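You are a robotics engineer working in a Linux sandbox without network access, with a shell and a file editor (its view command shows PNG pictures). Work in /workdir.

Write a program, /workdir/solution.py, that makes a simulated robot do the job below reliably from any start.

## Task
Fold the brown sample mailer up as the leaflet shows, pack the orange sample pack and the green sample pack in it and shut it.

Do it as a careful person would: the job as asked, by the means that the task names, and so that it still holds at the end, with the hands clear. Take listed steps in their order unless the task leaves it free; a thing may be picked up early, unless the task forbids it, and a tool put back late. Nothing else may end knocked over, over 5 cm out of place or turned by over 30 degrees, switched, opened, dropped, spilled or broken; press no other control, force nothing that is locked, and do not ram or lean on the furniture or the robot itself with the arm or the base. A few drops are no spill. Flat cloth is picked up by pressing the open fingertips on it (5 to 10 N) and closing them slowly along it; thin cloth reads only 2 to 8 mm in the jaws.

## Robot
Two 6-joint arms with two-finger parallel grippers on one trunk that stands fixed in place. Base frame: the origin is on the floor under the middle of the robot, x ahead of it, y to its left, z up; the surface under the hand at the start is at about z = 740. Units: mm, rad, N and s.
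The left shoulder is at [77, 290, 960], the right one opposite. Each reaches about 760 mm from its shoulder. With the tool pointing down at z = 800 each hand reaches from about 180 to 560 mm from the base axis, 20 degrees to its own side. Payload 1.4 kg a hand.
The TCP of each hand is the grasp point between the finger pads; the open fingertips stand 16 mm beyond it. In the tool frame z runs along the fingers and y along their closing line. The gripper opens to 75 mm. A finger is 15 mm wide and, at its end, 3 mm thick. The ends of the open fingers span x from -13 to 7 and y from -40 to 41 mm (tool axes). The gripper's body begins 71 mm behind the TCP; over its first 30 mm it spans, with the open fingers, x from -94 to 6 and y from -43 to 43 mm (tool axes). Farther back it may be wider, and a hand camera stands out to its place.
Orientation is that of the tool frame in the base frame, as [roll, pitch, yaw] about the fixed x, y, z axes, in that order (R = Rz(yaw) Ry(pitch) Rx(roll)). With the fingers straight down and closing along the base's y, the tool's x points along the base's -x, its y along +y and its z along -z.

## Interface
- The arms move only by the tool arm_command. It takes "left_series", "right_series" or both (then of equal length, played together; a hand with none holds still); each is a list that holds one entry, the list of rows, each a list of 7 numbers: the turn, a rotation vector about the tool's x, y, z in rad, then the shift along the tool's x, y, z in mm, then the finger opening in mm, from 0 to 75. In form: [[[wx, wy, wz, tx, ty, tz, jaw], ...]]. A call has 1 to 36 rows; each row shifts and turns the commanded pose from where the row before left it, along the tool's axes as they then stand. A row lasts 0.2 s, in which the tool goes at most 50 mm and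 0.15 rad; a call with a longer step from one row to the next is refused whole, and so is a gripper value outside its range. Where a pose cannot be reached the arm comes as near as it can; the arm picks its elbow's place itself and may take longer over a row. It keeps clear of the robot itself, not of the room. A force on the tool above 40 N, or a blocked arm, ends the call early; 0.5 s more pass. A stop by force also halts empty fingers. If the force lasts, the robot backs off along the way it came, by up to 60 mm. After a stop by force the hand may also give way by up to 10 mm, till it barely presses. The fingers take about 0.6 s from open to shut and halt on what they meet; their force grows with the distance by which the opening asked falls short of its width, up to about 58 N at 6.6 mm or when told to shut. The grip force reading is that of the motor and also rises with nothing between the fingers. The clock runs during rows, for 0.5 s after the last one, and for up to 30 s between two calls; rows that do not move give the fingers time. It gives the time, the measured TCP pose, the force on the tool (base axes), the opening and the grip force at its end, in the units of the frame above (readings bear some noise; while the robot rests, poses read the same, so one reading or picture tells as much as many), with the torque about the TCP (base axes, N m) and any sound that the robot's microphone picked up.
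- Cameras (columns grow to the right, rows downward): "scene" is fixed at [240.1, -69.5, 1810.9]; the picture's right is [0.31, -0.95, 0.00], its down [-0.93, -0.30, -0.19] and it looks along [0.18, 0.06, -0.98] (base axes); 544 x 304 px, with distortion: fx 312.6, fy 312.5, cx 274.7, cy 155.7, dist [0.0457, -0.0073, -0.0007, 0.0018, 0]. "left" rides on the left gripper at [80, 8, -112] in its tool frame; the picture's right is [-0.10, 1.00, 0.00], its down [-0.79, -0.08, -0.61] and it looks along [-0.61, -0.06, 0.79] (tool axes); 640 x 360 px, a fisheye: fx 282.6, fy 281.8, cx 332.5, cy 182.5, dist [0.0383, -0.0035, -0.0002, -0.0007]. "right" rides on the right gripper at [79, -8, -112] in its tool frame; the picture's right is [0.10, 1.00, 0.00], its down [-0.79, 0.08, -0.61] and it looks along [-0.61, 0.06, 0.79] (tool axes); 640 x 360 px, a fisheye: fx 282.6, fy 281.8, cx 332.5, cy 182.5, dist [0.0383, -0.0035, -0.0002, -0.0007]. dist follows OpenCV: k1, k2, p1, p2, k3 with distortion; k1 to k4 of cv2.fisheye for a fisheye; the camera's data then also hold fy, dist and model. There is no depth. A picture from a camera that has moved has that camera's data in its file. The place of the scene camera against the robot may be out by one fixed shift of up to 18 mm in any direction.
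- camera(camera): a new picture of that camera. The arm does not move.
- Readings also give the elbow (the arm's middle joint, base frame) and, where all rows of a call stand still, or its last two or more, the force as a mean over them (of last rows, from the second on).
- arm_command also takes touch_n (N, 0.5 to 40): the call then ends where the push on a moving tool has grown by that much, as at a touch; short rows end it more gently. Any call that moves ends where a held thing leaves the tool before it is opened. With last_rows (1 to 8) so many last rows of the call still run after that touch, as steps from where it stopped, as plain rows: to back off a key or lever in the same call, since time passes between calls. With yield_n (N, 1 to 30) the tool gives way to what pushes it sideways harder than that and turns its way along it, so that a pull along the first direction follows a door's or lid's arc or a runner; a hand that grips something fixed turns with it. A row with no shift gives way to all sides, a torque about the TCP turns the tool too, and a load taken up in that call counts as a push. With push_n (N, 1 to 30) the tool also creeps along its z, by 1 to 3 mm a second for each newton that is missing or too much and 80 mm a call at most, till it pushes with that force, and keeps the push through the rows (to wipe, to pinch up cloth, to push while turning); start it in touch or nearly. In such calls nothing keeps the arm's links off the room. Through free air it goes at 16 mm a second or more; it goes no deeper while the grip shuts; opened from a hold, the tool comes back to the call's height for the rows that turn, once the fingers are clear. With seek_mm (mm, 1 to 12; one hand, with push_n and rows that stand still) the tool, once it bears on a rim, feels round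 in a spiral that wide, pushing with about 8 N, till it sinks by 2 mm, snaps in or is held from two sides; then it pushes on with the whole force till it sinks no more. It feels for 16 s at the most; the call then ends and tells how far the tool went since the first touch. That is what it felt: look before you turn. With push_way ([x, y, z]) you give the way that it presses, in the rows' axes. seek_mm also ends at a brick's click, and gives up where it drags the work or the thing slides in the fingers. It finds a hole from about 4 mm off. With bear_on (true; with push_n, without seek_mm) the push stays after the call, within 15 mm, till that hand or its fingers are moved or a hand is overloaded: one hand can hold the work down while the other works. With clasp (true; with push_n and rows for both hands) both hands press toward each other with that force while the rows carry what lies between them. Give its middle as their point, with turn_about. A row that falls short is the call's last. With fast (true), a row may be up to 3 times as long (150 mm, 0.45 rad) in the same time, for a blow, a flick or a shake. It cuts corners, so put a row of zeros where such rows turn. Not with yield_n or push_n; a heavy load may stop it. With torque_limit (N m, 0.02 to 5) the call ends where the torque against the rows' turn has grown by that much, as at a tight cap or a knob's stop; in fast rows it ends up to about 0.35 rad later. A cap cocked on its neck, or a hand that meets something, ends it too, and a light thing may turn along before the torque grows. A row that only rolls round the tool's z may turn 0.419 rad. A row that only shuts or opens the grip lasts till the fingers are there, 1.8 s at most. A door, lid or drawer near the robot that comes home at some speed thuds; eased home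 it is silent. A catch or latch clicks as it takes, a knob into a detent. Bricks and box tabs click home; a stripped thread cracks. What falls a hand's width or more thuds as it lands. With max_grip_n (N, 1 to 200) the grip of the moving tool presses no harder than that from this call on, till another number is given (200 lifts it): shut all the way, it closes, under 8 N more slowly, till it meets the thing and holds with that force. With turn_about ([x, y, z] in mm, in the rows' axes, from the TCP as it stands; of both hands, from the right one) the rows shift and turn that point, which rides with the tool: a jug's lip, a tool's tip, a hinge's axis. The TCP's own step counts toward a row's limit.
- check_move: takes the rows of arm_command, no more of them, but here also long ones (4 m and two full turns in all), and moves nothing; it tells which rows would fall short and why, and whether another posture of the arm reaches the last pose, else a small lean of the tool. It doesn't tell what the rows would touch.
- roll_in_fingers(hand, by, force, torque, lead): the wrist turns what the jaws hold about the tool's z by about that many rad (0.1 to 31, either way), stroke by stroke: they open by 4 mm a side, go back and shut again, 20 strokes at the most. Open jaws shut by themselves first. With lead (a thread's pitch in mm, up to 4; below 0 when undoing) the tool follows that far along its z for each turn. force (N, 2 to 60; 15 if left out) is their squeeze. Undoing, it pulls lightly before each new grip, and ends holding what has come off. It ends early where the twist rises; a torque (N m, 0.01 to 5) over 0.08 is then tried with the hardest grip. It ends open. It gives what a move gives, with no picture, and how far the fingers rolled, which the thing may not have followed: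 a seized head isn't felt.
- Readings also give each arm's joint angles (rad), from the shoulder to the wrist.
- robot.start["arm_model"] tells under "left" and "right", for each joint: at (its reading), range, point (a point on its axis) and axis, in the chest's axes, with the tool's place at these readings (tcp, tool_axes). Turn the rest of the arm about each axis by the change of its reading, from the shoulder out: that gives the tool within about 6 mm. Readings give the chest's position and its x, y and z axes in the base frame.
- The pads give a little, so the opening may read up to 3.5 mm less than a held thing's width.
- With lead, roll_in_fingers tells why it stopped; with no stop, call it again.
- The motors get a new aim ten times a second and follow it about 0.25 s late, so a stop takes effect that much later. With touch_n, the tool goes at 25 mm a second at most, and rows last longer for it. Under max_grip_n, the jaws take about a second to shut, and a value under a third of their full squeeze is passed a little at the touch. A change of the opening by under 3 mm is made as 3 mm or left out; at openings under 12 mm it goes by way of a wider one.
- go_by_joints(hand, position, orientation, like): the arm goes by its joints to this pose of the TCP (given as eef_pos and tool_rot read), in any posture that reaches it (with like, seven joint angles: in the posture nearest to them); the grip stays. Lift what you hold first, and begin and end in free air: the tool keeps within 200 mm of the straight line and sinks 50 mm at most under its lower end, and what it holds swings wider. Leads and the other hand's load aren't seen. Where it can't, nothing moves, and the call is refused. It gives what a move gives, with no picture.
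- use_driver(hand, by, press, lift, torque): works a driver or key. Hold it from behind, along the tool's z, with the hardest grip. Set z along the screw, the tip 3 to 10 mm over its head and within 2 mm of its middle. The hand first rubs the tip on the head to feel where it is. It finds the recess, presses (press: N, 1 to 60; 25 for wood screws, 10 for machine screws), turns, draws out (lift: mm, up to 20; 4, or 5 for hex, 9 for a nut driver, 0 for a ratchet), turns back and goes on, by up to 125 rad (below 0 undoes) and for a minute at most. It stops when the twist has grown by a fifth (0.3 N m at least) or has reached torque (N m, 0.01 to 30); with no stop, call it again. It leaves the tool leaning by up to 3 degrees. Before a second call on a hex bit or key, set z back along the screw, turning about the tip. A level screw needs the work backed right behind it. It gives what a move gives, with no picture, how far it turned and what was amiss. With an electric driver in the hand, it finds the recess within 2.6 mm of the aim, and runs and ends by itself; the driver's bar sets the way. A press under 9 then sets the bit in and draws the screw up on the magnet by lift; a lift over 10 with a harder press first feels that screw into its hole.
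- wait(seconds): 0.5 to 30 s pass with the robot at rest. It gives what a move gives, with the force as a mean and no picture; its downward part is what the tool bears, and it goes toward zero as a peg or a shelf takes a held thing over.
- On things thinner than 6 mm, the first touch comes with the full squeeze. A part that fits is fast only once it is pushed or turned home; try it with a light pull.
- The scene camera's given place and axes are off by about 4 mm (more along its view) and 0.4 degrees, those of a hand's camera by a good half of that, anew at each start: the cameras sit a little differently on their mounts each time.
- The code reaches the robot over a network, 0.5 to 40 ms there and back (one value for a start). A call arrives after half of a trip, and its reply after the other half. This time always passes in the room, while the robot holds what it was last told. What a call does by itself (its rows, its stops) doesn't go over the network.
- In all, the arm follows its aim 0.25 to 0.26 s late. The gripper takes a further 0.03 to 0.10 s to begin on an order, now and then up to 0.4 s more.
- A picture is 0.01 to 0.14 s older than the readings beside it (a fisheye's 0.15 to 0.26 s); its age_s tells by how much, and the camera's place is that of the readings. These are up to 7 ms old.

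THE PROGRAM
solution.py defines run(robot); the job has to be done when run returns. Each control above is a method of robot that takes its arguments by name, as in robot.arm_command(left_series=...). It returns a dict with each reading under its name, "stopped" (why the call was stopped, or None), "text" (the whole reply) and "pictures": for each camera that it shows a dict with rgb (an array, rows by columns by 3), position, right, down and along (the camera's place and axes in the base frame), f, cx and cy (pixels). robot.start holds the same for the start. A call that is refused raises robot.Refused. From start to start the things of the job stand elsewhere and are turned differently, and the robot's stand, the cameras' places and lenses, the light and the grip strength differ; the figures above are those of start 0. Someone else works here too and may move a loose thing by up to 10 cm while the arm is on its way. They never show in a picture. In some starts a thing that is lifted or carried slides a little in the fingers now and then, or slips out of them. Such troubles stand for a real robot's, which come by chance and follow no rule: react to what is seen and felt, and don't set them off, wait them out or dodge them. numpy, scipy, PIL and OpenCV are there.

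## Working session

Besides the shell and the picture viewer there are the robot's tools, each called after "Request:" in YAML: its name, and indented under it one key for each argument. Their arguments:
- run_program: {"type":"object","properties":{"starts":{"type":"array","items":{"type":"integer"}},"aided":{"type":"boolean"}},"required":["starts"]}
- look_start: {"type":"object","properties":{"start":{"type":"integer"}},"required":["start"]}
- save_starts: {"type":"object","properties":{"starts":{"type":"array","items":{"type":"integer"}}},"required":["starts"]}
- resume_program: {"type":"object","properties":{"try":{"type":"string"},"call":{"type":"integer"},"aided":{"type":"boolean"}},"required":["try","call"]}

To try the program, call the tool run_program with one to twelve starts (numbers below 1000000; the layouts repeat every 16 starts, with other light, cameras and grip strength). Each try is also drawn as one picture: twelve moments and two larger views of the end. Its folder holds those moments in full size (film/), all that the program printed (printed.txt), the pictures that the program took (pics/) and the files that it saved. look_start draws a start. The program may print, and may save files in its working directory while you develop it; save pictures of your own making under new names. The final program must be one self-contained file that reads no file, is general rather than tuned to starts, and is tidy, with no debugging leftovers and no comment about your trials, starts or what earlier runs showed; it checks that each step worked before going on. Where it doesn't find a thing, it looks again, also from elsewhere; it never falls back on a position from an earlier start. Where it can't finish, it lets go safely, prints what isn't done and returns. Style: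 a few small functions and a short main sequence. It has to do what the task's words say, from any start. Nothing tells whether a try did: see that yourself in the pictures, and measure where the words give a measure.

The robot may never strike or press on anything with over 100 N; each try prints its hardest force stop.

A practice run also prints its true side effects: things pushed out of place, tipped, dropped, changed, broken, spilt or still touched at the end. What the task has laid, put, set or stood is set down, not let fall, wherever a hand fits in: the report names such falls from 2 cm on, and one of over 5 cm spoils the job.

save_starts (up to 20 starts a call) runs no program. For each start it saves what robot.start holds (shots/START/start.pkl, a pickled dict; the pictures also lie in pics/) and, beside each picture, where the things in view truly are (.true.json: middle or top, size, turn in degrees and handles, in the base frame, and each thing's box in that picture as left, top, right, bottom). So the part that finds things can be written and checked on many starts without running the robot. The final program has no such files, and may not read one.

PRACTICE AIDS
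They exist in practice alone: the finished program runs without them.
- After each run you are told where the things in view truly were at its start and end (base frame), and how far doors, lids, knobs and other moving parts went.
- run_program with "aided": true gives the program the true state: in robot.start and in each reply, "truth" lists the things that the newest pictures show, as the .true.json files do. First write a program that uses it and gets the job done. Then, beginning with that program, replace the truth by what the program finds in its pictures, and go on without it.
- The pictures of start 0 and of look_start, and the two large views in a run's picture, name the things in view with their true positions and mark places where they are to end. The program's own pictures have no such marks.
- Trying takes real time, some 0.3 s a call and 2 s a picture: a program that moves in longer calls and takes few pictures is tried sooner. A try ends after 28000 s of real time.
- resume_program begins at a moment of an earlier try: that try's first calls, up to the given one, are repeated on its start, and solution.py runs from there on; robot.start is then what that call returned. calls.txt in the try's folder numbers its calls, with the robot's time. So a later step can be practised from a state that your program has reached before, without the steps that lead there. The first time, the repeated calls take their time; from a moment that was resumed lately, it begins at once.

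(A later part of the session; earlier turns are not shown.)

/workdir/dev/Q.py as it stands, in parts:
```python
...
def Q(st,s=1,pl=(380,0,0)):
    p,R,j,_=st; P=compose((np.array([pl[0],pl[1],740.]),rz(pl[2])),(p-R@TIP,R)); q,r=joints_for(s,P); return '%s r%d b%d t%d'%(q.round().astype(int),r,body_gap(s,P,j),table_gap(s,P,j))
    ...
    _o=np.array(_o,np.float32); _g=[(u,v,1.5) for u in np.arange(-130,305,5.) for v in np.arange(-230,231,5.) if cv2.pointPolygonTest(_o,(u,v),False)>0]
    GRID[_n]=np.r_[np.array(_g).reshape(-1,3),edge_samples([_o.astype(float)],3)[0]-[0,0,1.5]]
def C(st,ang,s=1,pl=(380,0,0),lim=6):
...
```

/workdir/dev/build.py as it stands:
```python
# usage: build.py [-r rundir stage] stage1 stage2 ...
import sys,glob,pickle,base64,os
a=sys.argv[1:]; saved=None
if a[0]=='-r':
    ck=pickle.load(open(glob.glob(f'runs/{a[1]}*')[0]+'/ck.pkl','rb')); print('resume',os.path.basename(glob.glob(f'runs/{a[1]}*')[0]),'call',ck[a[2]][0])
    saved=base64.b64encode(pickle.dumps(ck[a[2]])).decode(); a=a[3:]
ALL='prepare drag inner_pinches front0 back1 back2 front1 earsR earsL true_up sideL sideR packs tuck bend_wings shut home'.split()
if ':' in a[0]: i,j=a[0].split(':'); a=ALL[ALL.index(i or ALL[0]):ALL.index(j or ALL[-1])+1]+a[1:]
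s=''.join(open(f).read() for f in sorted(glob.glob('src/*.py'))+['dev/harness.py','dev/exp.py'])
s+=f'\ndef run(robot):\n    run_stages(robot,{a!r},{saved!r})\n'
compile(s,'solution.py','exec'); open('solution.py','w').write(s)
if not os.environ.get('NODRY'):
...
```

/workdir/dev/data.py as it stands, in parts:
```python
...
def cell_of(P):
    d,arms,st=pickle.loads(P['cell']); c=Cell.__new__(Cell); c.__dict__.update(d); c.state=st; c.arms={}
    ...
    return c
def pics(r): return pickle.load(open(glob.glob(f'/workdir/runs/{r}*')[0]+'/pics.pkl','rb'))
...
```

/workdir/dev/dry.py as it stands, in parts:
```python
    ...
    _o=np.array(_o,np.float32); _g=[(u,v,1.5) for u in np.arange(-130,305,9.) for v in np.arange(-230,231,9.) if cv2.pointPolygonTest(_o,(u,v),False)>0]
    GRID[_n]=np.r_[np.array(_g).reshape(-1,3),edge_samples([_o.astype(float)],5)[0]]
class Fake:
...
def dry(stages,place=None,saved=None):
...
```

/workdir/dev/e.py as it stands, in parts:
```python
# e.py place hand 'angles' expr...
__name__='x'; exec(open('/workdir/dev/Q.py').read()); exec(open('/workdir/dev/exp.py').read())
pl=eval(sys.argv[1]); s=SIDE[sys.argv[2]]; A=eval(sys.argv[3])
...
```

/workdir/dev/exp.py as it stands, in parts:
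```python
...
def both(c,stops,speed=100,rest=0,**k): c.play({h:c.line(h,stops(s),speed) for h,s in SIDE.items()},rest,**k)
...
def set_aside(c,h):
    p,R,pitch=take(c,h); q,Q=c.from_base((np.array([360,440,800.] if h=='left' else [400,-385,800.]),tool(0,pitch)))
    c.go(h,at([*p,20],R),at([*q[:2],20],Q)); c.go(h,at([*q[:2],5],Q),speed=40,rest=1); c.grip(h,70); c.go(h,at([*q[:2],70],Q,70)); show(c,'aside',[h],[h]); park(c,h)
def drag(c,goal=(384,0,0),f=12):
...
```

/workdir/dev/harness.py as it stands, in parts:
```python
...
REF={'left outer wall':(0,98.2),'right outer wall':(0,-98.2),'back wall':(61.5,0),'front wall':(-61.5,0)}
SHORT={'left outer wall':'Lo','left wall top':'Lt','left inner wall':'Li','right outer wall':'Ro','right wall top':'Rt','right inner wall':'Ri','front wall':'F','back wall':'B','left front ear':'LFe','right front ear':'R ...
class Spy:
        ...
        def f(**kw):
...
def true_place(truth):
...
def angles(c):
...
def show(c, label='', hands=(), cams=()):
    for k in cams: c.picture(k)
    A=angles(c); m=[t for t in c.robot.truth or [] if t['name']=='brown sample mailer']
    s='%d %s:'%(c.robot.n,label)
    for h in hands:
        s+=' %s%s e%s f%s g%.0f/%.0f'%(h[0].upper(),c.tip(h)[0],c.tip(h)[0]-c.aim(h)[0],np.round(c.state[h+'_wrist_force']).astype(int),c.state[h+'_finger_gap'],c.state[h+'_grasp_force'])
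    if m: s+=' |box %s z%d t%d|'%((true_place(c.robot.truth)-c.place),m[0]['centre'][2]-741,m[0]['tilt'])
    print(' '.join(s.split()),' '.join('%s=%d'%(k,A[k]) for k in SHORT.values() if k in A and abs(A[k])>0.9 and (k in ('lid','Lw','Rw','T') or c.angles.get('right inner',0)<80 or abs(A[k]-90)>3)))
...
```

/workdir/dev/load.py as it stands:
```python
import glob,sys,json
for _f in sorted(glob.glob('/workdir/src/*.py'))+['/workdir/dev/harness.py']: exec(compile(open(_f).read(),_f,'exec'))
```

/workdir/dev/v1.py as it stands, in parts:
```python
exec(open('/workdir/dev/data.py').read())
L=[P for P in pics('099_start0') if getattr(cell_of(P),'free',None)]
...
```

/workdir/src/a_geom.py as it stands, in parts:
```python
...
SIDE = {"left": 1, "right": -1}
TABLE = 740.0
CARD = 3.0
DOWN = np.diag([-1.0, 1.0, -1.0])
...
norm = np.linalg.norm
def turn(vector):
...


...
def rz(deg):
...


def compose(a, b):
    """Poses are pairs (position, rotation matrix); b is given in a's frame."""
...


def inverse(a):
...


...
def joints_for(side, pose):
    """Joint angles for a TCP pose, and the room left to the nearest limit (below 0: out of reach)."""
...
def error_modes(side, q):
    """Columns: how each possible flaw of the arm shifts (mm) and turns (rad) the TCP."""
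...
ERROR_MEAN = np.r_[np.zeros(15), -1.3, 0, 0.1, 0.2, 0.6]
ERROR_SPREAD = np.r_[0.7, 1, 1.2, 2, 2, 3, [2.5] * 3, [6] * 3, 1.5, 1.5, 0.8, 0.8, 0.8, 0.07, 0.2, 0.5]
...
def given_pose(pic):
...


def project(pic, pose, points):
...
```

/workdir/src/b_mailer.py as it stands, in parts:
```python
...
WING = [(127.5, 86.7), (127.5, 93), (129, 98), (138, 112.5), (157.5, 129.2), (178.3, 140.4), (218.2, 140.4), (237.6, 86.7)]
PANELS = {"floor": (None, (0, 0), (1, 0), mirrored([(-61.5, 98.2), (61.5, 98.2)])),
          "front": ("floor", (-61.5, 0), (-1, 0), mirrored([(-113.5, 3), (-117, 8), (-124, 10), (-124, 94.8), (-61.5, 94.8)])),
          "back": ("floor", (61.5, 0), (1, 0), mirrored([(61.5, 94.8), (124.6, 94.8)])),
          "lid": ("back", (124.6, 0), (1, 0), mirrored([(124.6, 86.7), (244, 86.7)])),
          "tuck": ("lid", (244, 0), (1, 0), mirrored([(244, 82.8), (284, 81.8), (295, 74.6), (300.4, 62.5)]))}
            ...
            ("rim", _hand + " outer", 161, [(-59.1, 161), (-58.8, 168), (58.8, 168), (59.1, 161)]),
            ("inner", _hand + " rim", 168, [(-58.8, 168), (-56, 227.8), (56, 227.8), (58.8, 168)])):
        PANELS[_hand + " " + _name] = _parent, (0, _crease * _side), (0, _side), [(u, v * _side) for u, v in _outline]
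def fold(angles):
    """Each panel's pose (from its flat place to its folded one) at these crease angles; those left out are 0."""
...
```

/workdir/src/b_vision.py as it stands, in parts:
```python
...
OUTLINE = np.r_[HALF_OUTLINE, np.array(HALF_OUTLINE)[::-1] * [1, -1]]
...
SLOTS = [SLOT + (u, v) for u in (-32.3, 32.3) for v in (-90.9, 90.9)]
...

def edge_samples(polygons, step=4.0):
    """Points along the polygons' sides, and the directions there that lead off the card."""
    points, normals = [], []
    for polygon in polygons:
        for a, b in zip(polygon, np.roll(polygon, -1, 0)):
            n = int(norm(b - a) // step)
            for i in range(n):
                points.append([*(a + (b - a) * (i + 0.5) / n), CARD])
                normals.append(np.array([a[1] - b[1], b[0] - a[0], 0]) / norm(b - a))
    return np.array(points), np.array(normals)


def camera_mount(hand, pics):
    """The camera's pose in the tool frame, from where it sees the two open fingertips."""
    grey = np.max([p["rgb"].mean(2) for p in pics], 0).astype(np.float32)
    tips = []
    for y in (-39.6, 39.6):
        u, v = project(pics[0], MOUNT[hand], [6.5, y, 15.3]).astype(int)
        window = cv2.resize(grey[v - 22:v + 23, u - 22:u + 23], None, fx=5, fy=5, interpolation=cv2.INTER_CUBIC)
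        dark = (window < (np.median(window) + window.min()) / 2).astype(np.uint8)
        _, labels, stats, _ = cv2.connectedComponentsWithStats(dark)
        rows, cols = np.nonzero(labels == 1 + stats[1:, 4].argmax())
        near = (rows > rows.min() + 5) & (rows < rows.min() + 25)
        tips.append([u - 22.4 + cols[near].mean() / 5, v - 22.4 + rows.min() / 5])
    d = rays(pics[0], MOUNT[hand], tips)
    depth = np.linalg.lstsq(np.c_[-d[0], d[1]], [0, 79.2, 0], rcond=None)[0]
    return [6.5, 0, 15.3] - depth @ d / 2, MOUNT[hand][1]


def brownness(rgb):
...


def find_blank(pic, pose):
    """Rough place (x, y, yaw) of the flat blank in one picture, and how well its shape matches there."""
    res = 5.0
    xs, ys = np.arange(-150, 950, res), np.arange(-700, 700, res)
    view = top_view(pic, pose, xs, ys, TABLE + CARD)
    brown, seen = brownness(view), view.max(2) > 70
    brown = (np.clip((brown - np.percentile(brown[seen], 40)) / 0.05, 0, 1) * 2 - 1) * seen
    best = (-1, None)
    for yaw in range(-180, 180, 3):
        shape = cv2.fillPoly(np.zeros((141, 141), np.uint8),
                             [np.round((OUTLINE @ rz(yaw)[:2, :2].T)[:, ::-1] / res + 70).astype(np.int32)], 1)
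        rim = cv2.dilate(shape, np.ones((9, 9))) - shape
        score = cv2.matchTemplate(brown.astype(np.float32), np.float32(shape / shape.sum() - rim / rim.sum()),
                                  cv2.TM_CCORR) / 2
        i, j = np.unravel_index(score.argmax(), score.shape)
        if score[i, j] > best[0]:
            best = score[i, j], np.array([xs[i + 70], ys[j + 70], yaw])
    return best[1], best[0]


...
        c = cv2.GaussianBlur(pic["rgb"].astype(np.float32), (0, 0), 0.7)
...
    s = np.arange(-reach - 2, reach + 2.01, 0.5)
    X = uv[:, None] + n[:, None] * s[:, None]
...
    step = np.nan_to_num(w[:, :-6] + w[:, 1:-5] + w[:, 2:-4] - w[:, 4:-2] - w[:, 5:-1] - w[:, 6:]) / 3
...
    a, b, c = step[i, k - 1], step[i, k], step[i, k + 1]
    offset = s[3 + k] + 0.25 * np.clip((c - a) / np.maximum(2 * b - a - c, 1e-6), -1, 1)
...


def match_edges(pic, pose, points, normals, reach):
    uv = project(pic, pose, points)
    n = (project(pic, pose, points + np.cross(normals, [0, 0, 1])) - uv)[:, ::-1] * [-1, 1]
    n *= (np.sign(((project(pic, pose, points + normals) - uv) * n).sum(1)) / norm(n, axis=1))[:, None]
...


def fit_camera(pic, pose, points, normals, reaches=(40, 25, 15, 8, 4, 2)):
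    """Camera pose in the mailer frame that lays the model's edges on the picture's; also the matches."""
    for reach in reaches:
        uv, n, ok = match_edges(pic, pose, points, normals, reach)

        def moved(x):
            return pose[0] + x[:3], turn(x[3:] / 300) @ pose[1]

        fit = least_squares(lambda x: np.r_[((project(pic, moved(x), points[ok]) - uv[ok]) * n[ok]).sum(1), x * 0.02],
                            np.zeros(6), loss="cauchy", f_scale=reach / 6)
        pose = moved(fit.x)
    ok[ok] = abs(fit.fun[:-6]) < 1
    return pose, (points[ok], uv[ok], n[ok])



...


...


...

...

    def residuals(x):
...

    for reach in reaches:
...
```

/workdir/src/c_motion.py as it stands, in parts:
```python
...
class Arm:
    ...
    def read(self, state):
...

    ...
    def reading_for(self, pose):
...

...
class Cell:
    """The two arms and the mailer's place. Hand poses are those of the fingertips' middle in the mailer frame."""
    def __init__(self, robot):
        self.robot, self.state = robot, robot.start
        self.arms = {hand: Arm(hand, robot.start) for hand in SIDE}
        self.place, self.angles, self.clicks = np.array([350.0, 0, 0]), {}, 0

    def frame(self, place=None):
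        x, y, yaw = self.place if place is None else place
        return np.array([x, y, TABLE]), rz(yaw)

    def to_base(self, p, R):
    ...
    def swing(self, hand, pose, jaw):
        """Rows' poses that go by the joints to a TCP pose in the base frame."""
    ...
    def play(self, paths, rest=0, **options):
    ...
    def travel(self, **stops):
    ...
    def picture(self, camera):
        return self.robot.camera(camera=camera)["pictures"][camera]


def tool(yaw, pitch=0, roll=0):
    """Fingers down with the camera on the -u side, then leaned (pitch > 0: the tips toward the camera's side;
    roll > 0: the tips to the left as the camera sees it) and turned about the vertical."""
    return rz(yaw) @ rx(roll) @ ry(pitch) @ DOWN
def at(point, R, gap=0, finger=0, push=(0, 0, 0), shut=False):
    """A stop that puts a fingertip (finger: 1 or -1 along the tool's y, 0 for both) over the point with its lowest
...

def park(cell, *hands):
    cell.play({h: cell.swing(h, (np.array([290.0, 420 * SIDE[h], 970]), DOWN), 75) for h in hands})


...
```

View /workdir/v/a.png

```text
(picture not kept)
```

```bash
cd /workdir && cat >> src/b_vision.py <<'EOF'


# ---------------------------------------------------------------- the partly folded mailer

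EDGES = {name: edge_samples([np.array(o if cv2.contourArea(np.float32(o), True) < 0 else o[::-1], float)])
         for name, (_, _, _, o) in PANELS.items()}
OWNER = np.concatenate([[i] * len(points) for i, (points, _) in enumerate(EDGES.values())])
EDGE_POINTS, EDGE_NORMALS = (np.concatenate(part) for part in zip(*EDGES.values()))
CREASES = list(PANELS)[1:]


def frame(place):
    return np.array([place[0], place[1], TABLE]), rz(place[2])


def folded(state, owner, points):
    """Where points of the flat blank are in the base frame; the state is the place and then the creases' angles."""
    poses = fold(dict(zip(CREASES, state[3:])))
    p, R = (np.array(part)[owner] for part in zip(*[compose(frame(state), poses[name]) for name in PANELS]))
    return p + np.einsum("nij,nj->ni", R, points)


def outline_matches(pic, camera, state, reach):
    """Match the edges that stand against the background in this picture: their panels, flat points, pixels and normals."""
    low, high, out, along = (project(pic, camera, folded(state, OWNER, EDGE_POINTS + shift)) for shift in
                             ([0, 0, -CARD], 0, EDGE_NORMALS, np.cross(EDGE_NORMALS, [0, 0, 1])))
    n = (along - high)[:, ::-1] * [-1, 1]
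    n *= (np.sign(((out - high) * n).sum(1)) / norm(n, axis=1))[:, None]
    mask = np.zeros(np.array(pic["rgb"].shape[:2]) * 2, np.uint8)
    for i in range(len(PANELS)):
        cv2.fillPoly(mask, [np.int32(np.round(low + high)[OWNER == i])], 1)
    under = (((low - high) * n).sum(1) > 0)[:, None]
    uv = np.where(under, low, high)
    free = ~np.any([map_coordinates(mask, 2 * (uv + n * d).T[::-1], order=0, cval=1) for d in (0.7, 2, 4)], 0)
    found, ok, seen = find_steps(pic, uv[free], n[free], reach)
    free[free] = ok
    return OWNER[free], (EDGE_POINTS - under * [0, 0, CARD])[free], found[ok], n[free]


def fit_mailer(views, guess, spread, reaches=(20, 12, 7, 4, 2, 2)):
    """The state that lays the mailer's outline on the pictures; views are (picture, camera pose, its doubt in mm)."""
    x = np.zeros(len(guess) + 6 * len(views))

    def unpack(x):
        slips = x[len(guess):].reshape(-1, 2, 3)
        return guess + spread * x[:len(guess)], [(p + doubt * a, turn(doubt * b / 400) @ R) for (_, (p, R), doubt), (a, b) in zip(views, slips)]

    def residuals(x):
        state, cameras = unpack(x)
        return np.concatenate([((project(view[0], camera, folded(state, owner, points)) - uv) * n).sum(1)
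                               for view, camera, (owner, points, uv, n) in zip(views, cameras, matches)])

    for reach in reaches:
        state, cameras = unpack(x)
        matches = [outline_matches(view[0], camera, state, reach) for view, camera in zip(views, cameras)]
        miss = residuals(x)
        J = np.array([residuals(x + step) - miss for step in 1e-3 * np.eye(len(x))]).T / 1e-3
        step = np.zeros(len(x))
        for scale in reach / np.array([2, 3, 4, 5, 5, 5]):
            weight = 0.4 / (scale ** 2 + (miss + J @ step) ** 2) * min(1, scale)
            H = J.T * weight @ J + np.eye(len(x))
            step = np.linalg.solve(H, -J.T @ (weight * miss) - x)
        x = x + step
    return unpack(x)[0], spread * np.sqrt(np.diag(np.linalg.inv(H)))[:len(guess)], (abs(residuals(x)) < 1).sum()
EOF
python3 - <<'EOF'
s=open('/workdir/src/b_vision.py').read()
a=s.index('def match_edges'); b=s.index('def fit_camera')
s=s[:a]+'''def find_steps(pic, uv, n, reach):
    """Along each normal the strongest brown-to-grey step within reach pixels, whether there is one, and whether
    the spot is in view and clear of the dark hands."""
    if "warmth" not in pic:
        c = cv2.GaussianBlur(pic["rgb"].astype(np.float32), (0, 0), 0.7)
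        dark = cv2.morphologyEx(np.uint8((c[..., 0] < 95) & (brownness(c) < 0.07)), cv2.MORPH_OPEN, np.ones((5, 5)))
        pic["warmth"] = np.where(cv2.dilate(dark, np.ones((7, 7))), np.nan, c[..., 0] - c[..., 2])
    s = np.arange(-reach - 2, reach + 2.01, 0.5)
    X = uv[:, None] + n[:, None] * s[:, None]
    w = map_coordinates(pic["warmth"], [X[..., 1], X[..., 0]], order=1, cval=np.nan)
    step = np.nan_to_num(w[:, :-6] + w[:, 1:-5] + w[:, 2:-4] - w[:, 4:-2] - w[:, 5:-1] - w[:, 6:]) / 3
    i, k = np.arange(len(uv)), (step[:, 1:-1] * (1 - 0.3 * abs(s[4:-4]) / reach)).argmax(1) + 1
    a, b, c = step[i, k - 1], step[i, k], step[i, k + 1]
    offset = s[3 + k] + 0.25 * np.clip((c - a) / np.maximum(2 * b - a - c, 1e-6), -1, 1)
    return uv + n * offset[:, None], (b > 12) & (b >= np.maximum(a, c)) & (np.minimum(a, c) > 0), np.isfinite(w.sum(1))


def match_edges(pic, pose, points, normals, reach):
    uv = project(pic, pose, points)
    n = (project(pic, pose, points + np.cross(normals, [0, 0, 1])) - uv)[:, ::-1] * [-1, 1]
    n *= (np.sign(((project(pic, pose, points + normals) - uv) * n).sum(1)) / norm(n, axis=1))[:, None]
    found, ok, _ = find_steps(pic, uv, n, reach)
    return found, n, ok


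'''+s[b:]
open('/workdir/src/b_vision.py','w').write(s)
EOF
cat >> dev/data.py <<'EOF'
def key(n):
    w=n.split(); return {'front':'F','back':'B','tuck':'T'}.get(n,n) if len(w)==1 else w[0][0].upper()+{'front':'Fe','back':'Be','wing':'w','outer':'o','rim':'t','inner':'i'}[w[1]]
def looks(r):
    A={}; grp=[]
    for P in pics(r):
        A.update({SHORT[t['name'][20:]]:t['now'] for t in P['truth'] or [] if t['name'][20:] in SHORT})
        c=cell_of(P)
        if getattr(c,'free',None):
            grp.append(P)
            if P['cam']=='scene':
                T=list({t['name']:t for Q in grp for t in Q['truth']}.values())
                yield c,grp,np.r_[true_place(T),[A.get(key(n),0) for n in CREASES]]; grp=[]
def draw(pic,cam,state,sc=1):
    im=cv2.resize(pic['rgb'][...,::-1],None,fx=sc,fy=sc,interpolation=cv2.INTER_CUBIC)
    for u,v in project(pic,cam,folded(state,OWNER,EDGE_POINTS-[0,0,1.5])): cv2.circle(im,(int((u+.5)*sc),int((v+.5)*sc)),0,(255,0,0),-1)
    for u,v in outline_matches(pic,cam,state,3)[2]: cv2.circle(im,(int((u+.5)*sc),int((v+.5)*sc)),1,(0,0,255),-1)
    return im
EOF
cat > dev/v2.py <<'EOF'
exec(open('/workdir/dev/data.py').read()); import time
rng=np.random.default_rng(0); pts,nr=edge_samples([OUTLINE]+SLOTS)
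for r in sys.argv[1:]:
    off=None
    for c,G,true in looks(r):
        cams=[given_pose(P['pic']) if P['cam']=='scene' else compose(c.arms[P['cam']].true(c.arms[P['cam']].read(c.state)),c.arms[P['cam']].mount) for P in G]
        if abs(true[3:]).max()<1:
            F=frame(true); off=[compose(inverse(k),compose(F,fit_camera(P['pic'],compose(inverse(F),k),pts,nr,(10,6,3,2))[0])) for P,k in zip(G,cams)]; continue
        views=[(P['pic'],compose(k,o),1.0) for P,k,o in zip(G,cams,off) if P['cam'] in c.free+('scene',)]
        spread=np.r_[15,15,5,np.where(abs(true[3:])>1.9,10,0.7)]; guess=true+rng.normal(size=len(true))*spread*0.4
        t=time.time(); x,sd,n=fit_mailer(views,guess,spread); e=x-true
        print(G[0]['n'],len(views),n,e[:3],' '.join('%s%+.1f(%.1f)'%(key(k),d,s) for k,d,s,sp in zip(CREASES,e[3:],sd[3:],spread[3:]) if sp>1 and (abs(d)>2 or k in('front','back','left inner'))),'%.1fs'%(time.time()-t))
EOF
python3 dev/v2.py 099_start0 098_start10
```

```text
109 3 733 [ 0.9  1.  -0.2] Li+0.0(1.9) 0.3s
128 3 754 [1.  0.1 0. ] Li+0.3(1.9) 0.3s
148 3 753 [ 0.2 -0.   0. ] F-0.1(0.9) Li-1.3(1.9) 0.3s
190 3 629 [ 0.   0.2 -0.3] F-0.3(0.9) B+0.2(0.4) Li-2.3(1.9) Ri-2.9(1.8) 0.3s
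228 2 411 [-0.8  0.6 -0.1] F+0.4(0.4) B+0.5(0.5) LBe-5.1(10.0) Li-1.8(2.5) Ri+2.3(7.5) 0.2s
240 2 367 [0.6 1.3 0.1] F-0.2(0.3) B+0.0(0.6) LBe-4.3(10.0) Li+1.2(2.6) RFe-10.7(8.9) 0.2s
254 3 593 [0.6 0.7 0.4] F+0.0(0.3) B+0.5(0.4) Li-0.8(2.0) 0.3s
260 2 392 [ 1.5 -0.5  0.3] F+0.0(0.5) B+0.6(0.5) Li-0.3(2.5) RFe-7.6(10.0) Ri-2.0(2.1) 0.2s
272 2 444 [ 0.6 -1.5  0.4] F-0.3(0.4) B+0.7(0.5) LFe-11.8(9.2) Li+0.4(2.4) Ri-2.4(2.1) 0.2s
285 2 390 [ 1.  -1.6  0.3] F-0.2(0.4) B+0.1(0.5) LFe-8.0(9.3) LBe-2.2(7.3) Li+0.1(2.4) RBe+2.1(10.0) 0.2s
297 2 396 [ 1.1 -1.2  0.2] F+0.1(0.4) B+0.2(0.5) LFe-3.4(9.6) LBe-2.2(9.3) Li-0.3(2.4) RFe+2.9(10.0) RBe+3.3(10.0) 0.2s
312 2 392 [ 1.7 -0.8  0.3] F+0.2(0.5) B+0.2(0.5) LBe-3.9(6.3) Li-2.0(2.5) RFe-2.6(10.0) RBe+2.7(10.0) 0.2s
324 2 405 [ 0.6 -1.4  0.2] F+0.1(0.4) B+0.4(0.5) LFe-5.4(9.7) LBe-7.1(9.1) Li+1.9(2.5) RBe+3.5(10.0) Ri-3.4(2.2) 0.2s
329 2 414 [ 0.5 -1.2  0.3] F+0.2(0.4) B+0.3(0.5) LFe+2.9(9.8) LBe+4.8(9.3) Li+0.5(2.5) RFe-2.8(10.0) 0.2s
104 3 723 [2.4 0.  0.2] Li+0.4(1.8) 0.3s
123 3 703 [ 1.7 -0.5  0. ] Li+0.6(1.8) 0.3s
143 3 671 [ 1.4 -0.   0.2] F-0.2(0.9) Li-0.6(1.9) 0.3s
181 3 396 [ 0.3 -0.3  0.5] F+0.1(0.9) B+0.4(0.8) Li-0.4(1.9) 0.3s
209 2 243 [0.2 1.6 0.3] F+0.1(0.4) B-0.5(1.1) Li+1.2(2.5) 0.2s
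221 2 231 [1.9 1.9 0.1] F-0.3(0.4) B-2.2(1.1) lid+2.8(1.3) Li-0.3(3.1) RFe-4.4(10.0) 0.2s
235 3 409 [ 1.  -0.6 -0.1] F+0.2(0.3) B+0.3(0.8) Li-0.7(1.9) 0.3s
241 2 257 [ 1.9 -0.4  0.2] F+0.3(0.5) B+0.8(1.0) Li+1.7(5.4) 0.2s
253 2 263 [ 1.9 -1.   0. ] F-0.2(0.5) B+1.5(0.9) LFe-2.2(9.1) Li+6.2(9.3) RFe-3.6(10.0) 0.2s
266 2 317 [ 1.5 -1.7  0.4] F+0.1(0.6) B-0.5(0.7) LFe+3.3(9.3) LBe+2.4(2.8) Li-0.3(2.1) 0.2s
278 2 320 [ 1.9 -1.5  0.2] F+0.3(0.5) B-0.9(0.7) LFe+3.1(9.3) LBe+2.5(2.7) Li+0.5(2.0) 0.2s
290 2 313 [ 1.7 -1.3  0.3] F+0.1(0.5) B-0.3(0.8) LFe-3.1(9.3) Li+0.7(2.0) RFe+5.4(10.0) 0.2s
302 2 307 [ 1.8 -1.4  0.3] F+0.4(0.6) B-0.4(0.7) Li-1.6(2.4) 0.2s
315 2 293 [ 1.3 -1.1  0.2] F+0.4(0.6) B-0.8(0.8) LFe+2.1(9.6) Li-0.7(2.4) RFe+7.3(10.0) 0.2s
```

```bash
cd /workdir && cp -r src dev/src_v1 && python3 - <<'EOF'
s=open('src/b_mailer.py').read()
s=s.replace("[(-58.8, 168), (-56, 227.8), (56, 227.8), (58.8, 168)])):","INNER + [(-u, v) for u, v in INNER[::-1]])):")
s=s.replace("PANELS = {","INNER = [(-58.8, 168), (-56, 227.8), (-46, 227.8), (-45, 231), (-21, 231), (-20, 227.8)]\nPANELS = {")
s+='''

def frame(place):
    return np.array([place[0], place[1], TABLE]), rz(place[2])


def folded(shape, owner, points):
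    """Where points of the flat blank are in the base frame. A shape is x, y, yaw and then the creases' angles."""
    poses = fold(dict(zip(CREASES, shape[3:])))
    p, R = (np.array(part)[owner] for part in zip(*[compose(frame(shape), poses[name]) for name in PANELS]))
    return p + np.einsum("nij,nj->ni", R, points)


def edge_samples():
    """Along all panels' sides: the panel's number, a point and the direction there that leads off the panel."""
    for owner, (_, _, _, outline) in enumerate(PANELS.values()):
        polygon = np.array(outline if cv2.contourArea(np.float32(outline), True) < 0 else outline[::-1], float)
        for a, b in zip(polygon, np.roll(polygon, -1, 0)):
            n = int(norm(b - a) // 4)
            for i in range(n):
                yield owner, [*(a + (b - a) * (i + 0.5) / n), CARD], [a[1] - b[1], b[0] - a[0], 0] / norm(b - a)


CREASES = list(PANELS)[1:]
OWNER, EDGE_POINTS, EDGE_NORMALS = map(np.array, zip(*edge_samples()))
'''
open('src/b_mailer.py','w').write(s)
v=open('src/b_vision.py').read()
cut=lambda a,b:v[v.index(a):v.index(b)]
fb=cut('def find_blank','def find_steps').replace('''        shape = cv2.fillPoly(np.zeros((141, 141), np.uint8),
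                             [np.round((OUTLINE @ rz(yaw)[:2, :2].T)[:, ::-1] / res + 70).astype(np.int32)], 1)
''','''        shape = filled((141, 141), (EDGE_POINTS @ rz(yaw).T)[:, 1::-1] / res + 70)
''')
open('src/b_vision.py','w').write('''
# ---------------------------------------------------------------- seeing the mailer

'''+cut('MOUNT =','def edge_samples')+cut('def camera_mount','def find_blank')+'''def filled(size, pixels):
    mask = np.zeros(size, np.uint8)
    for i in range(len(PANELS)):
        cv2.fillPoly(mask, [np.int32(pixels[OWNER == i].round())], 1)
    return mask


'''+fb+cut('def find_steps','def match_edges')+'''def outline_matches(pic, camera, shape, reach):
    """Match the edges that stand against the background: their panels, flat points, pixels and normals.
    Also how many more should have shown and didn't."""
    low, high, out, along = (project(pic, camera, folded(shape, OWNER, EDGE_POINTS + shift)) for shift in
                             ([0, 0, -CARD], 0, EDGE_NORMALS, np.cross(EDGE_NORMALS, [0, 0, 1])))
    n = (along - high)[:, ::-1] * [-1, 1]
    n *= (np.sign(((out - high) * n).sum(1)) / (norm(n, axis=1) + 1e-9))[:, None]
    under = (((low - high) * n).sum(1) > 0)[:, None]
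    uv, mask = np.where(under, low, high), filled(np.array(pic["rgb"].shape[:2]) * 2, low + high)
    free = ~np.any([map_coordinates(mask, 2 * (uv + n * d).T[::-1], order=0, cval=1) for d in (0.7, 2, 4)], 0)
    found, ok, seen = find_steps(pic, uv[free], n[free], reach)
    free[free] = ok
    return (OWNER[free], (EDGE_POINTS - under * [0, 0, CARD])[free], found[ok], n[free]), (seen & ~ok).sum()


def misses(pic, camera, shape, matches):
    owner, points, uv, n = matches
    return ((project(pic, camera, folded(shape, owner, points)) - uv) * n).sum(1)


def robust_step(residuals, x, scale):
    """One step on unknowns of spread 1, in which residuals well beyond the scale count for little."""
    miss = residuals(x)
    J = np.array([residuals(x + step) - miss for step in 1e-3 * np.eye(len(x))]).T / 1e-3
    step = np.zeros(len(x))
    for s in scale * np.array([2.5, 1.7, 1.3, 1, 1, 1]):
        weight = 0.4 * min(1, s) / (s ** 2 + (miss + J @ step) ** 2)
        step = np.linalg.solve(J.T * weight @ J + np.eye(len(x)), -J.T @ (weight * miss) - x)
    return x + step


def fit_mailer(views, guess, spread, reaches=(20, 12, 7, 4, 2, 2)):
    """Lay the mailer's outline on the views: (picture, camera pose, doubt about it in mm and degrees).
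    Gives the shape and the views with their cameras corrected."""
    def unpack(x):
        return guess + spread * x[:len(guess)], [
            (pic, (p + doubt[0] * a, turn(np.radians(doubt[1] * b)) @ R), doubt)
            for (pic, (p, R), doubt), (a, b) in zip(views, x[len(guess):].reshape(-1, 2, 3))]

    def residuals(x):
        shape, moved = unpack(x)
        return np.concatenate([misses(*view[:2], shape, m) for view, m in zip(moved, matches)])

    x = np.zeros(len(guess) + 6 * len(views))
    for reach in reaches:
        shape, moved = unpack(x)
        matches = [outline_matches(*view[:2], shape, reach)[0] for view in moved]
        x = robust_step(residuals, x, reach / 5)
    return unpack(x)


def support(shape, views, reach=2):
    """How many points of the outline show in the views, less those that should and don't."""
    found = [outline_matches(*view[:2], shape, reach) for view in views]
    return sum(len(matches[0]) - missing for matches, missing in found)
''')
m=open('src/c_motion.py').read()
m=m[:m.index('def park')]+'''def watch_pose(hand):
    return np.array([400.0, 227 * SIDE[hand], 979]), tool(-90 * SIDE[hand], -28)


def watch(cell, *hands):
    cell.play({h: cell.swing(h, watch_pose(h), 75) for h in hands}, rest=2, max_grip_n=200)


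def calibrate(cell):
    """Look at the flat blank from poses like those of the work; fit the arms' flaws and the blank's place."""
    shots = []
    for hand, arm in cell.arms.items():
        s, taken = arm.side, [(cell.picture(hand), arm.read(cell.state))]
        for x, y, z, yaw, pitch, roll in ((540, 110, 120, -90, -15, 0), (400, 20, 100, -90, -30, 0), (300, -20, 100, -90, -10, 0),
                                          (400, 0, 130, 0, 10, 0), (420, 70, 90, 80, 35, 0), (420, 60, 110, 30, 0, -35),
                                          (390, 150, 110, 0, -25, -40), (400, 95, 120, 0, -40, 0), (370, 200, 80, 0, -5, 0)):
            cell.play({hand: cell.swing(hand, (np.array([x, y * s, TABLE + z]), tool(yaw * s, pitch, roll * s)), 75)}, rest=3)
            taken.append((cell.picture(hand), arm.read(cell.state)))
        watch(cell, hand)
        arm.mount = camera_mount(hand, [pic for pic, _ in taken])
        for pic, read in taken:
            shape, (view,) = fit_mailer([(pic, compose(arm.true(read), arm.mount), (20, 5))], cell.shape(), 0, (40, 25, 15, 8, 4, 2))
            print(support(shape, [view]), end=" ")  # DEV
            if support(shape, [view]) > 70:
                modes = error_modes(s, joints_for(s, read)[0])
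                shots.append((arm, pic, read, modes, outline_matches(*view[:2], shape, 2)[0]))
                adjust(cell, shots)
    pic = cell.picture("scene")
    cell.scene = fit_mailer([(pic, given_pose(pic), (12, 0.5))], cell.shape(), 0, (10, 6, 3, 2))[1][0][1]


def adjust(cell, shots):
    n = len(ERROR_MEAN)

    def flaws(x, arm):
        return ERROR_MEAN + ERROR_SPREAD * (x[3:3 + n] if arm.side > 0 else x[3 + n:])

    def residuals(x):
        out = []
        for arm, pic, read, modes, (_, points, uv, normals) in shots:
            e = modes @ flaws(x, arm)
            camera = compose((read[0] + e[:3], turn(e[3:]) @ read[1]), arm.mount)
            out.append(((project(pic, compose(inverse(frame(cell.place + 50 * x[:3])), camera), points) - uv) * normals).sum(1))
        return np.concatenate(out)

    x = robust_step(residuals, robust_step(residuals, np.zeros(3 + 2 * n), 10), 1.5)
    cell.place = cell.place + 50 * x[:3]
    for arm in cell.arms.values():
        read = arm.reading_for(arm.aim)
        arm.flaws = flaws(x, arm)
        arm.aim = arm.true(read)


def look(cell, *hands):
    """Bring these hands (both, if none is named) to their watch poses and measure the mailer's place and creases."""
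    hands = hands or tuple(SIDE)
    watch(cell, *hands)
    if getattr(cell.robot.__class__, 'dry', 0): return  # DEV
    cell.free = hands  # DEV
    views, guess = [cell.view(camera) for camera in (*hands, "scene")], cell.shape()
    worked = [i for i, name in enumerate(CREASES, 3) if cell.angles.get(name, 0) != cell.seen.get(name, 0)]
    spread = np.r_[20, 20, 8, np.where(abs(guess[3:]) > 3, 4, 1.0)]
    spread[worked] = 12
    shape, moved = fit_mailer(views, guess, spread)
    if support(shape, moved) < 60 * len(views):
        print('SEARCH', support(shape, moved))  # DEV
        starts = [guess + np.r_[x, y, yaw, [0] * len(CREASES)] for x in (-50, 0, 50) for y in (-50, 0, 50) for yaw in (-15, 0, 15)]
        shape, moved = max((fit_mailer(views, start, spread) for start in starts), key=lambda fit: support(*fit))
    for i in worked:
        trials = [np.r_[shape[:i], angle, shape[i + 1:]] for angle in range(-56, 130, 7)]
        best = max(trials, key=lambda trial: support(trial, moved, 4))
        if support(best, moved, 4) > support(shape, moved, 4) + 15:
            print('SCAN', CREASES[i - 3], shape[i].round(), best[i])  # DEV
            shape, moved = fit_mailer(views, best, spread, (7, 4, 2, 2))
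    cell.place, cell.angles = shape[:3], dict(zip(CREASES, shape[3:]))
    cell.seen = dict(cell.angles)
    report_look(cell, guess, support(shape, moved), len(views))  # DEV
'''
m=m.replace('''    def frame(self, place=None):
        x, y, yaw = self.place if place is None else place
        return np.array([x, y, TABLE]), rz(yaw)
''','''    def frame(self):
        return frame(self.place)

    def shape(self):
        return np.r_[self.place, [self.angles.get(name, 0) for name in CREASES]]
''').replace("self.place, self.angles, self.clicks = np.array([350.0, 0, 0]), {}, 0","self.place, self.angles, self.seen, self.clicks = np.zeros(3), {}, {}, 0\n        self.scene = given_pose(robot.start[\"pictures\"][\"scene\"]) if robot.start.get('pictures', {}).get('scene') else None  # DEV")
m=m.replace('''["pictures"][camera]
''','''["pictures"][camera]

    def view(self, camera):
        arm = self.arms.get(camera)
        return self.picture(camera), compose(arm.true(arm.read(self.state)), arm.mount) if arm else self.scene, (1, 0.15)
''')
open('src/c_motion.py','w').write(m)
h=open('dev/harness.py').read()
h=h.replace("(true_place(c.robot.truth)-c.place)","(true_place(c.robot.truth)-c.place-getattr(c,'gauge',0))")
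h+='''def key(n):
    w=n.split(); return {'front':'F','back':'B','tuck':'T'}.get(n,n) if len(w)==1 else w[0][0].upper()+{'front':'Fe','back':'Be','wing':'w','outer':'o','rim':'t','inner':'i'}[w[1]]
def report_look(c,guess,sup,k):
    c.free=None; T=list({t['name']:t for P in c.robot.pics[-k:] for t in P['truth'] or []}.values()); c.robot.truth=T; A=angles(c)
    print(c.robot.n,'LOOK',c.place.round(),'moved',(c.place-guess[:3]).round(),'s%d'%sup,'err%s'%(true_place(T)-c.place-c.gauge) if T else '',' '.join('%s=%d%s'%(key(n),round(a),'(%d)'%round(A[key(n)]) if key(n) in A and abs(A[key(n)]-a)>(1.2 if n in('front','back') else 4) else '') for n,a in c.angles.items() if abs(a)>4 and (abs(a-90)>6 or n in('front','back','lid','tuck') or 'wing' in n) or abs(A.get(key(n),a)-a)>6))
'''
open('dev/harness.py','w').write(h)
for f in ('dev/dry.py','dev/Q.py'):
    t=open(f).read().replace("edge_samples([_o.astype(float)],5)[0]","EDGE_POINTS[OWNER==list(PANELS).index(_n)]").replace("edge_samples([_o.astype(float)],3)[0]","EDGE_POINTS[OWNER==list(PANELS).index(_n)]"); open(f,'w').write(t)
EOF
cat >> dev/exp.py <<'EOF'

def begin(c):
    watch(c,*SIDE); pic=c.picture('scene'); c.place,score=find_blank(pic,given_pose(pic)); print('blank',c.place,round(score,2)); recal(c)
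def recal(c):
    calibrate(c); c.gauge=true_place(c.robot.truth)-c.place if c.robot.truth else 0; print('gauge',c.gauge)
def drag(c,goal=(386,0,0),f=5):
    lag={s:9 for s in (1,-1)}
    for _ in range(6):
        start=c.place.copy(); d=np.array(goal)-start
        if norm(d*[1,0.8,3])<7: break
        spot={s:rz(-d[2]/2-start[2])@[0,100*s,0] for s in lag}; where=lambda pl,s:compose(frame(pl),(spot[s],DOWN))[0]
        way={s:where(goal,s)-where(start,s) for s in lag}; way={s:w/max(norm(w),4) for s,w in way.items()}
        P=lambda s,z,f=0,t=0: at(spot[s]+[0,0,z]+c.frame()[1].T@way[s]*lag[s]*t*(f>0),tool(-90*s-start[2]-d[2]*t,-15),push=(0,0,-f))
        c.travel(**{h:P(s,60) for h,s in SIDE.items()}); both(c,lambda s:[P(s,12)]); both(c,lambda s:[P(s,4),P(s,3,f)],30); show(c,'down',SIDE)
        paths={h:[] for h in SIDE}
        for t in np.linspace(0,1,int(norm(d*[1,1,2])/8)+6):
            c.place=start+d*t
            for h,s in SIDE.items(): paths[h].append((c.to_base(*P(s,3,f,t)[:2]),0,c.arms[h].load))
        c.play(paths,rest=1); show(c,'dragged',SIDE); both(c,lambda s:[P(s,8,0,1),P(s,60,0,1)]); look(c)
        for s in lag: lag[s]=np.clip(lag[s]+0.7*(where(goal,s)-where(c.place,s))@way[s],2,25)
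        print('lag',lag[1].round(),lag[-1].round())
EOF
sed -i 's/park(c,h)/watch(c,h)/' dev/exp.py; python3 dev/tidy.py watch look sync; python3 dev/build.py prepare:drag recal look | grep -E "body|room|cam|arm|table|time|Err|line"
cat > /tmp/t.py <<'EOF'
__name__='x'; exec(open('/workdir/dev/dry.py').read())
c=Cell(Fake()); c.robot.cell=c; c.place=np.array([380.,0,0]); watch(c,*SIDE)
for x, y, z, yaw, pitch, roll in ((540, 110, 120, -90, -15, 0), (400, 20, 100, -90, -30, 0), (300, -20, 100, -90, -10, 0),(400, 0, 130, 0, 10, 0), (420, 70, 90, 80, 35, 0), (420, 60, 110, 30, 0, -35),(390, 150, 110, 0, -25, -40), (400, 95, 120, 0, -40, 0), (370, 200, 80, 0, -5, 0)):
    c.robot.worst={}; c.play({'left':c.swing('left',(np.array([x,y,TABLE+z]),tool(yaw,pitch,roll)),75)}); print({k:int(v) for k,v in c.robot.worst.items()})
EOF
python3 /tmp/t.py
```

```text
{'body': 241, 'rooml': 1, 'table': 173, 'tips': 115, 'arm': 248}
{'body': 175, 'rooml': 7, 'table': 147, 'tips': 96, 'arm': 170}
{'body': 81, 'rooml': 39, 'table': 147, 'tips': 92, 'arm': 58}
{'body': 92, 'rooml': 0, 'table': 157, 'tips': 97, 'arm': 53}
{'body': 199, 'rooml': 0, 'table': 96, 'tips': 84, 'arm': 134}
{'body': 151, 'rooml': 26, 'table': 96, 'tips': 79, 'arm': 248}
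{'body': 91, 'rooml': 40, 'table': 114, 'tips': 84, 'arm': 272}
{'body': 86, 'rooml': 43, 'table': 116, 'tips': 80, 'arm': 198}
{'body': 90, 'rooml': 46, 'table': 135, 'tips': 75, 'arm': 215}Traceback (most recent call last):
  File "/workdir/dev/build.py", line 13, in <module>
    G={'__name__':'x'}; exec(open('dev/dry.py').read(),G); G['dry']([k for k in a if k!='prepare'],(380,0,0),saved)
                                                           ~~~~~~~~^^^^^^^^^^^^^^^^^^^^^^^^^^^^^^^^^^^^^^^^^^^^^^^^
  File "<string>", line 51, in dry
  File "<string>", line 1, in <module>
  File "<string>", line 219, in recal
  File "/workdir/src/c_motion.py", line 204, in calibrate
    arm.mount = camera_mount(hand, [pic for pic, _ in taken])
                ~~~~~~~~~~~~^^^^^^^^^^^^^^^^^^^^^^^^^^^^^^^^^
  File "/workdir/src/b_vision.py", line 10, in camera_mount
    grey = np.max([p["rgb"].mean(2) for p in pics], 0).astype(np.float32)
                   ~^^^^^^^
TypeError: 'NoneType' object is not subscriptable
```

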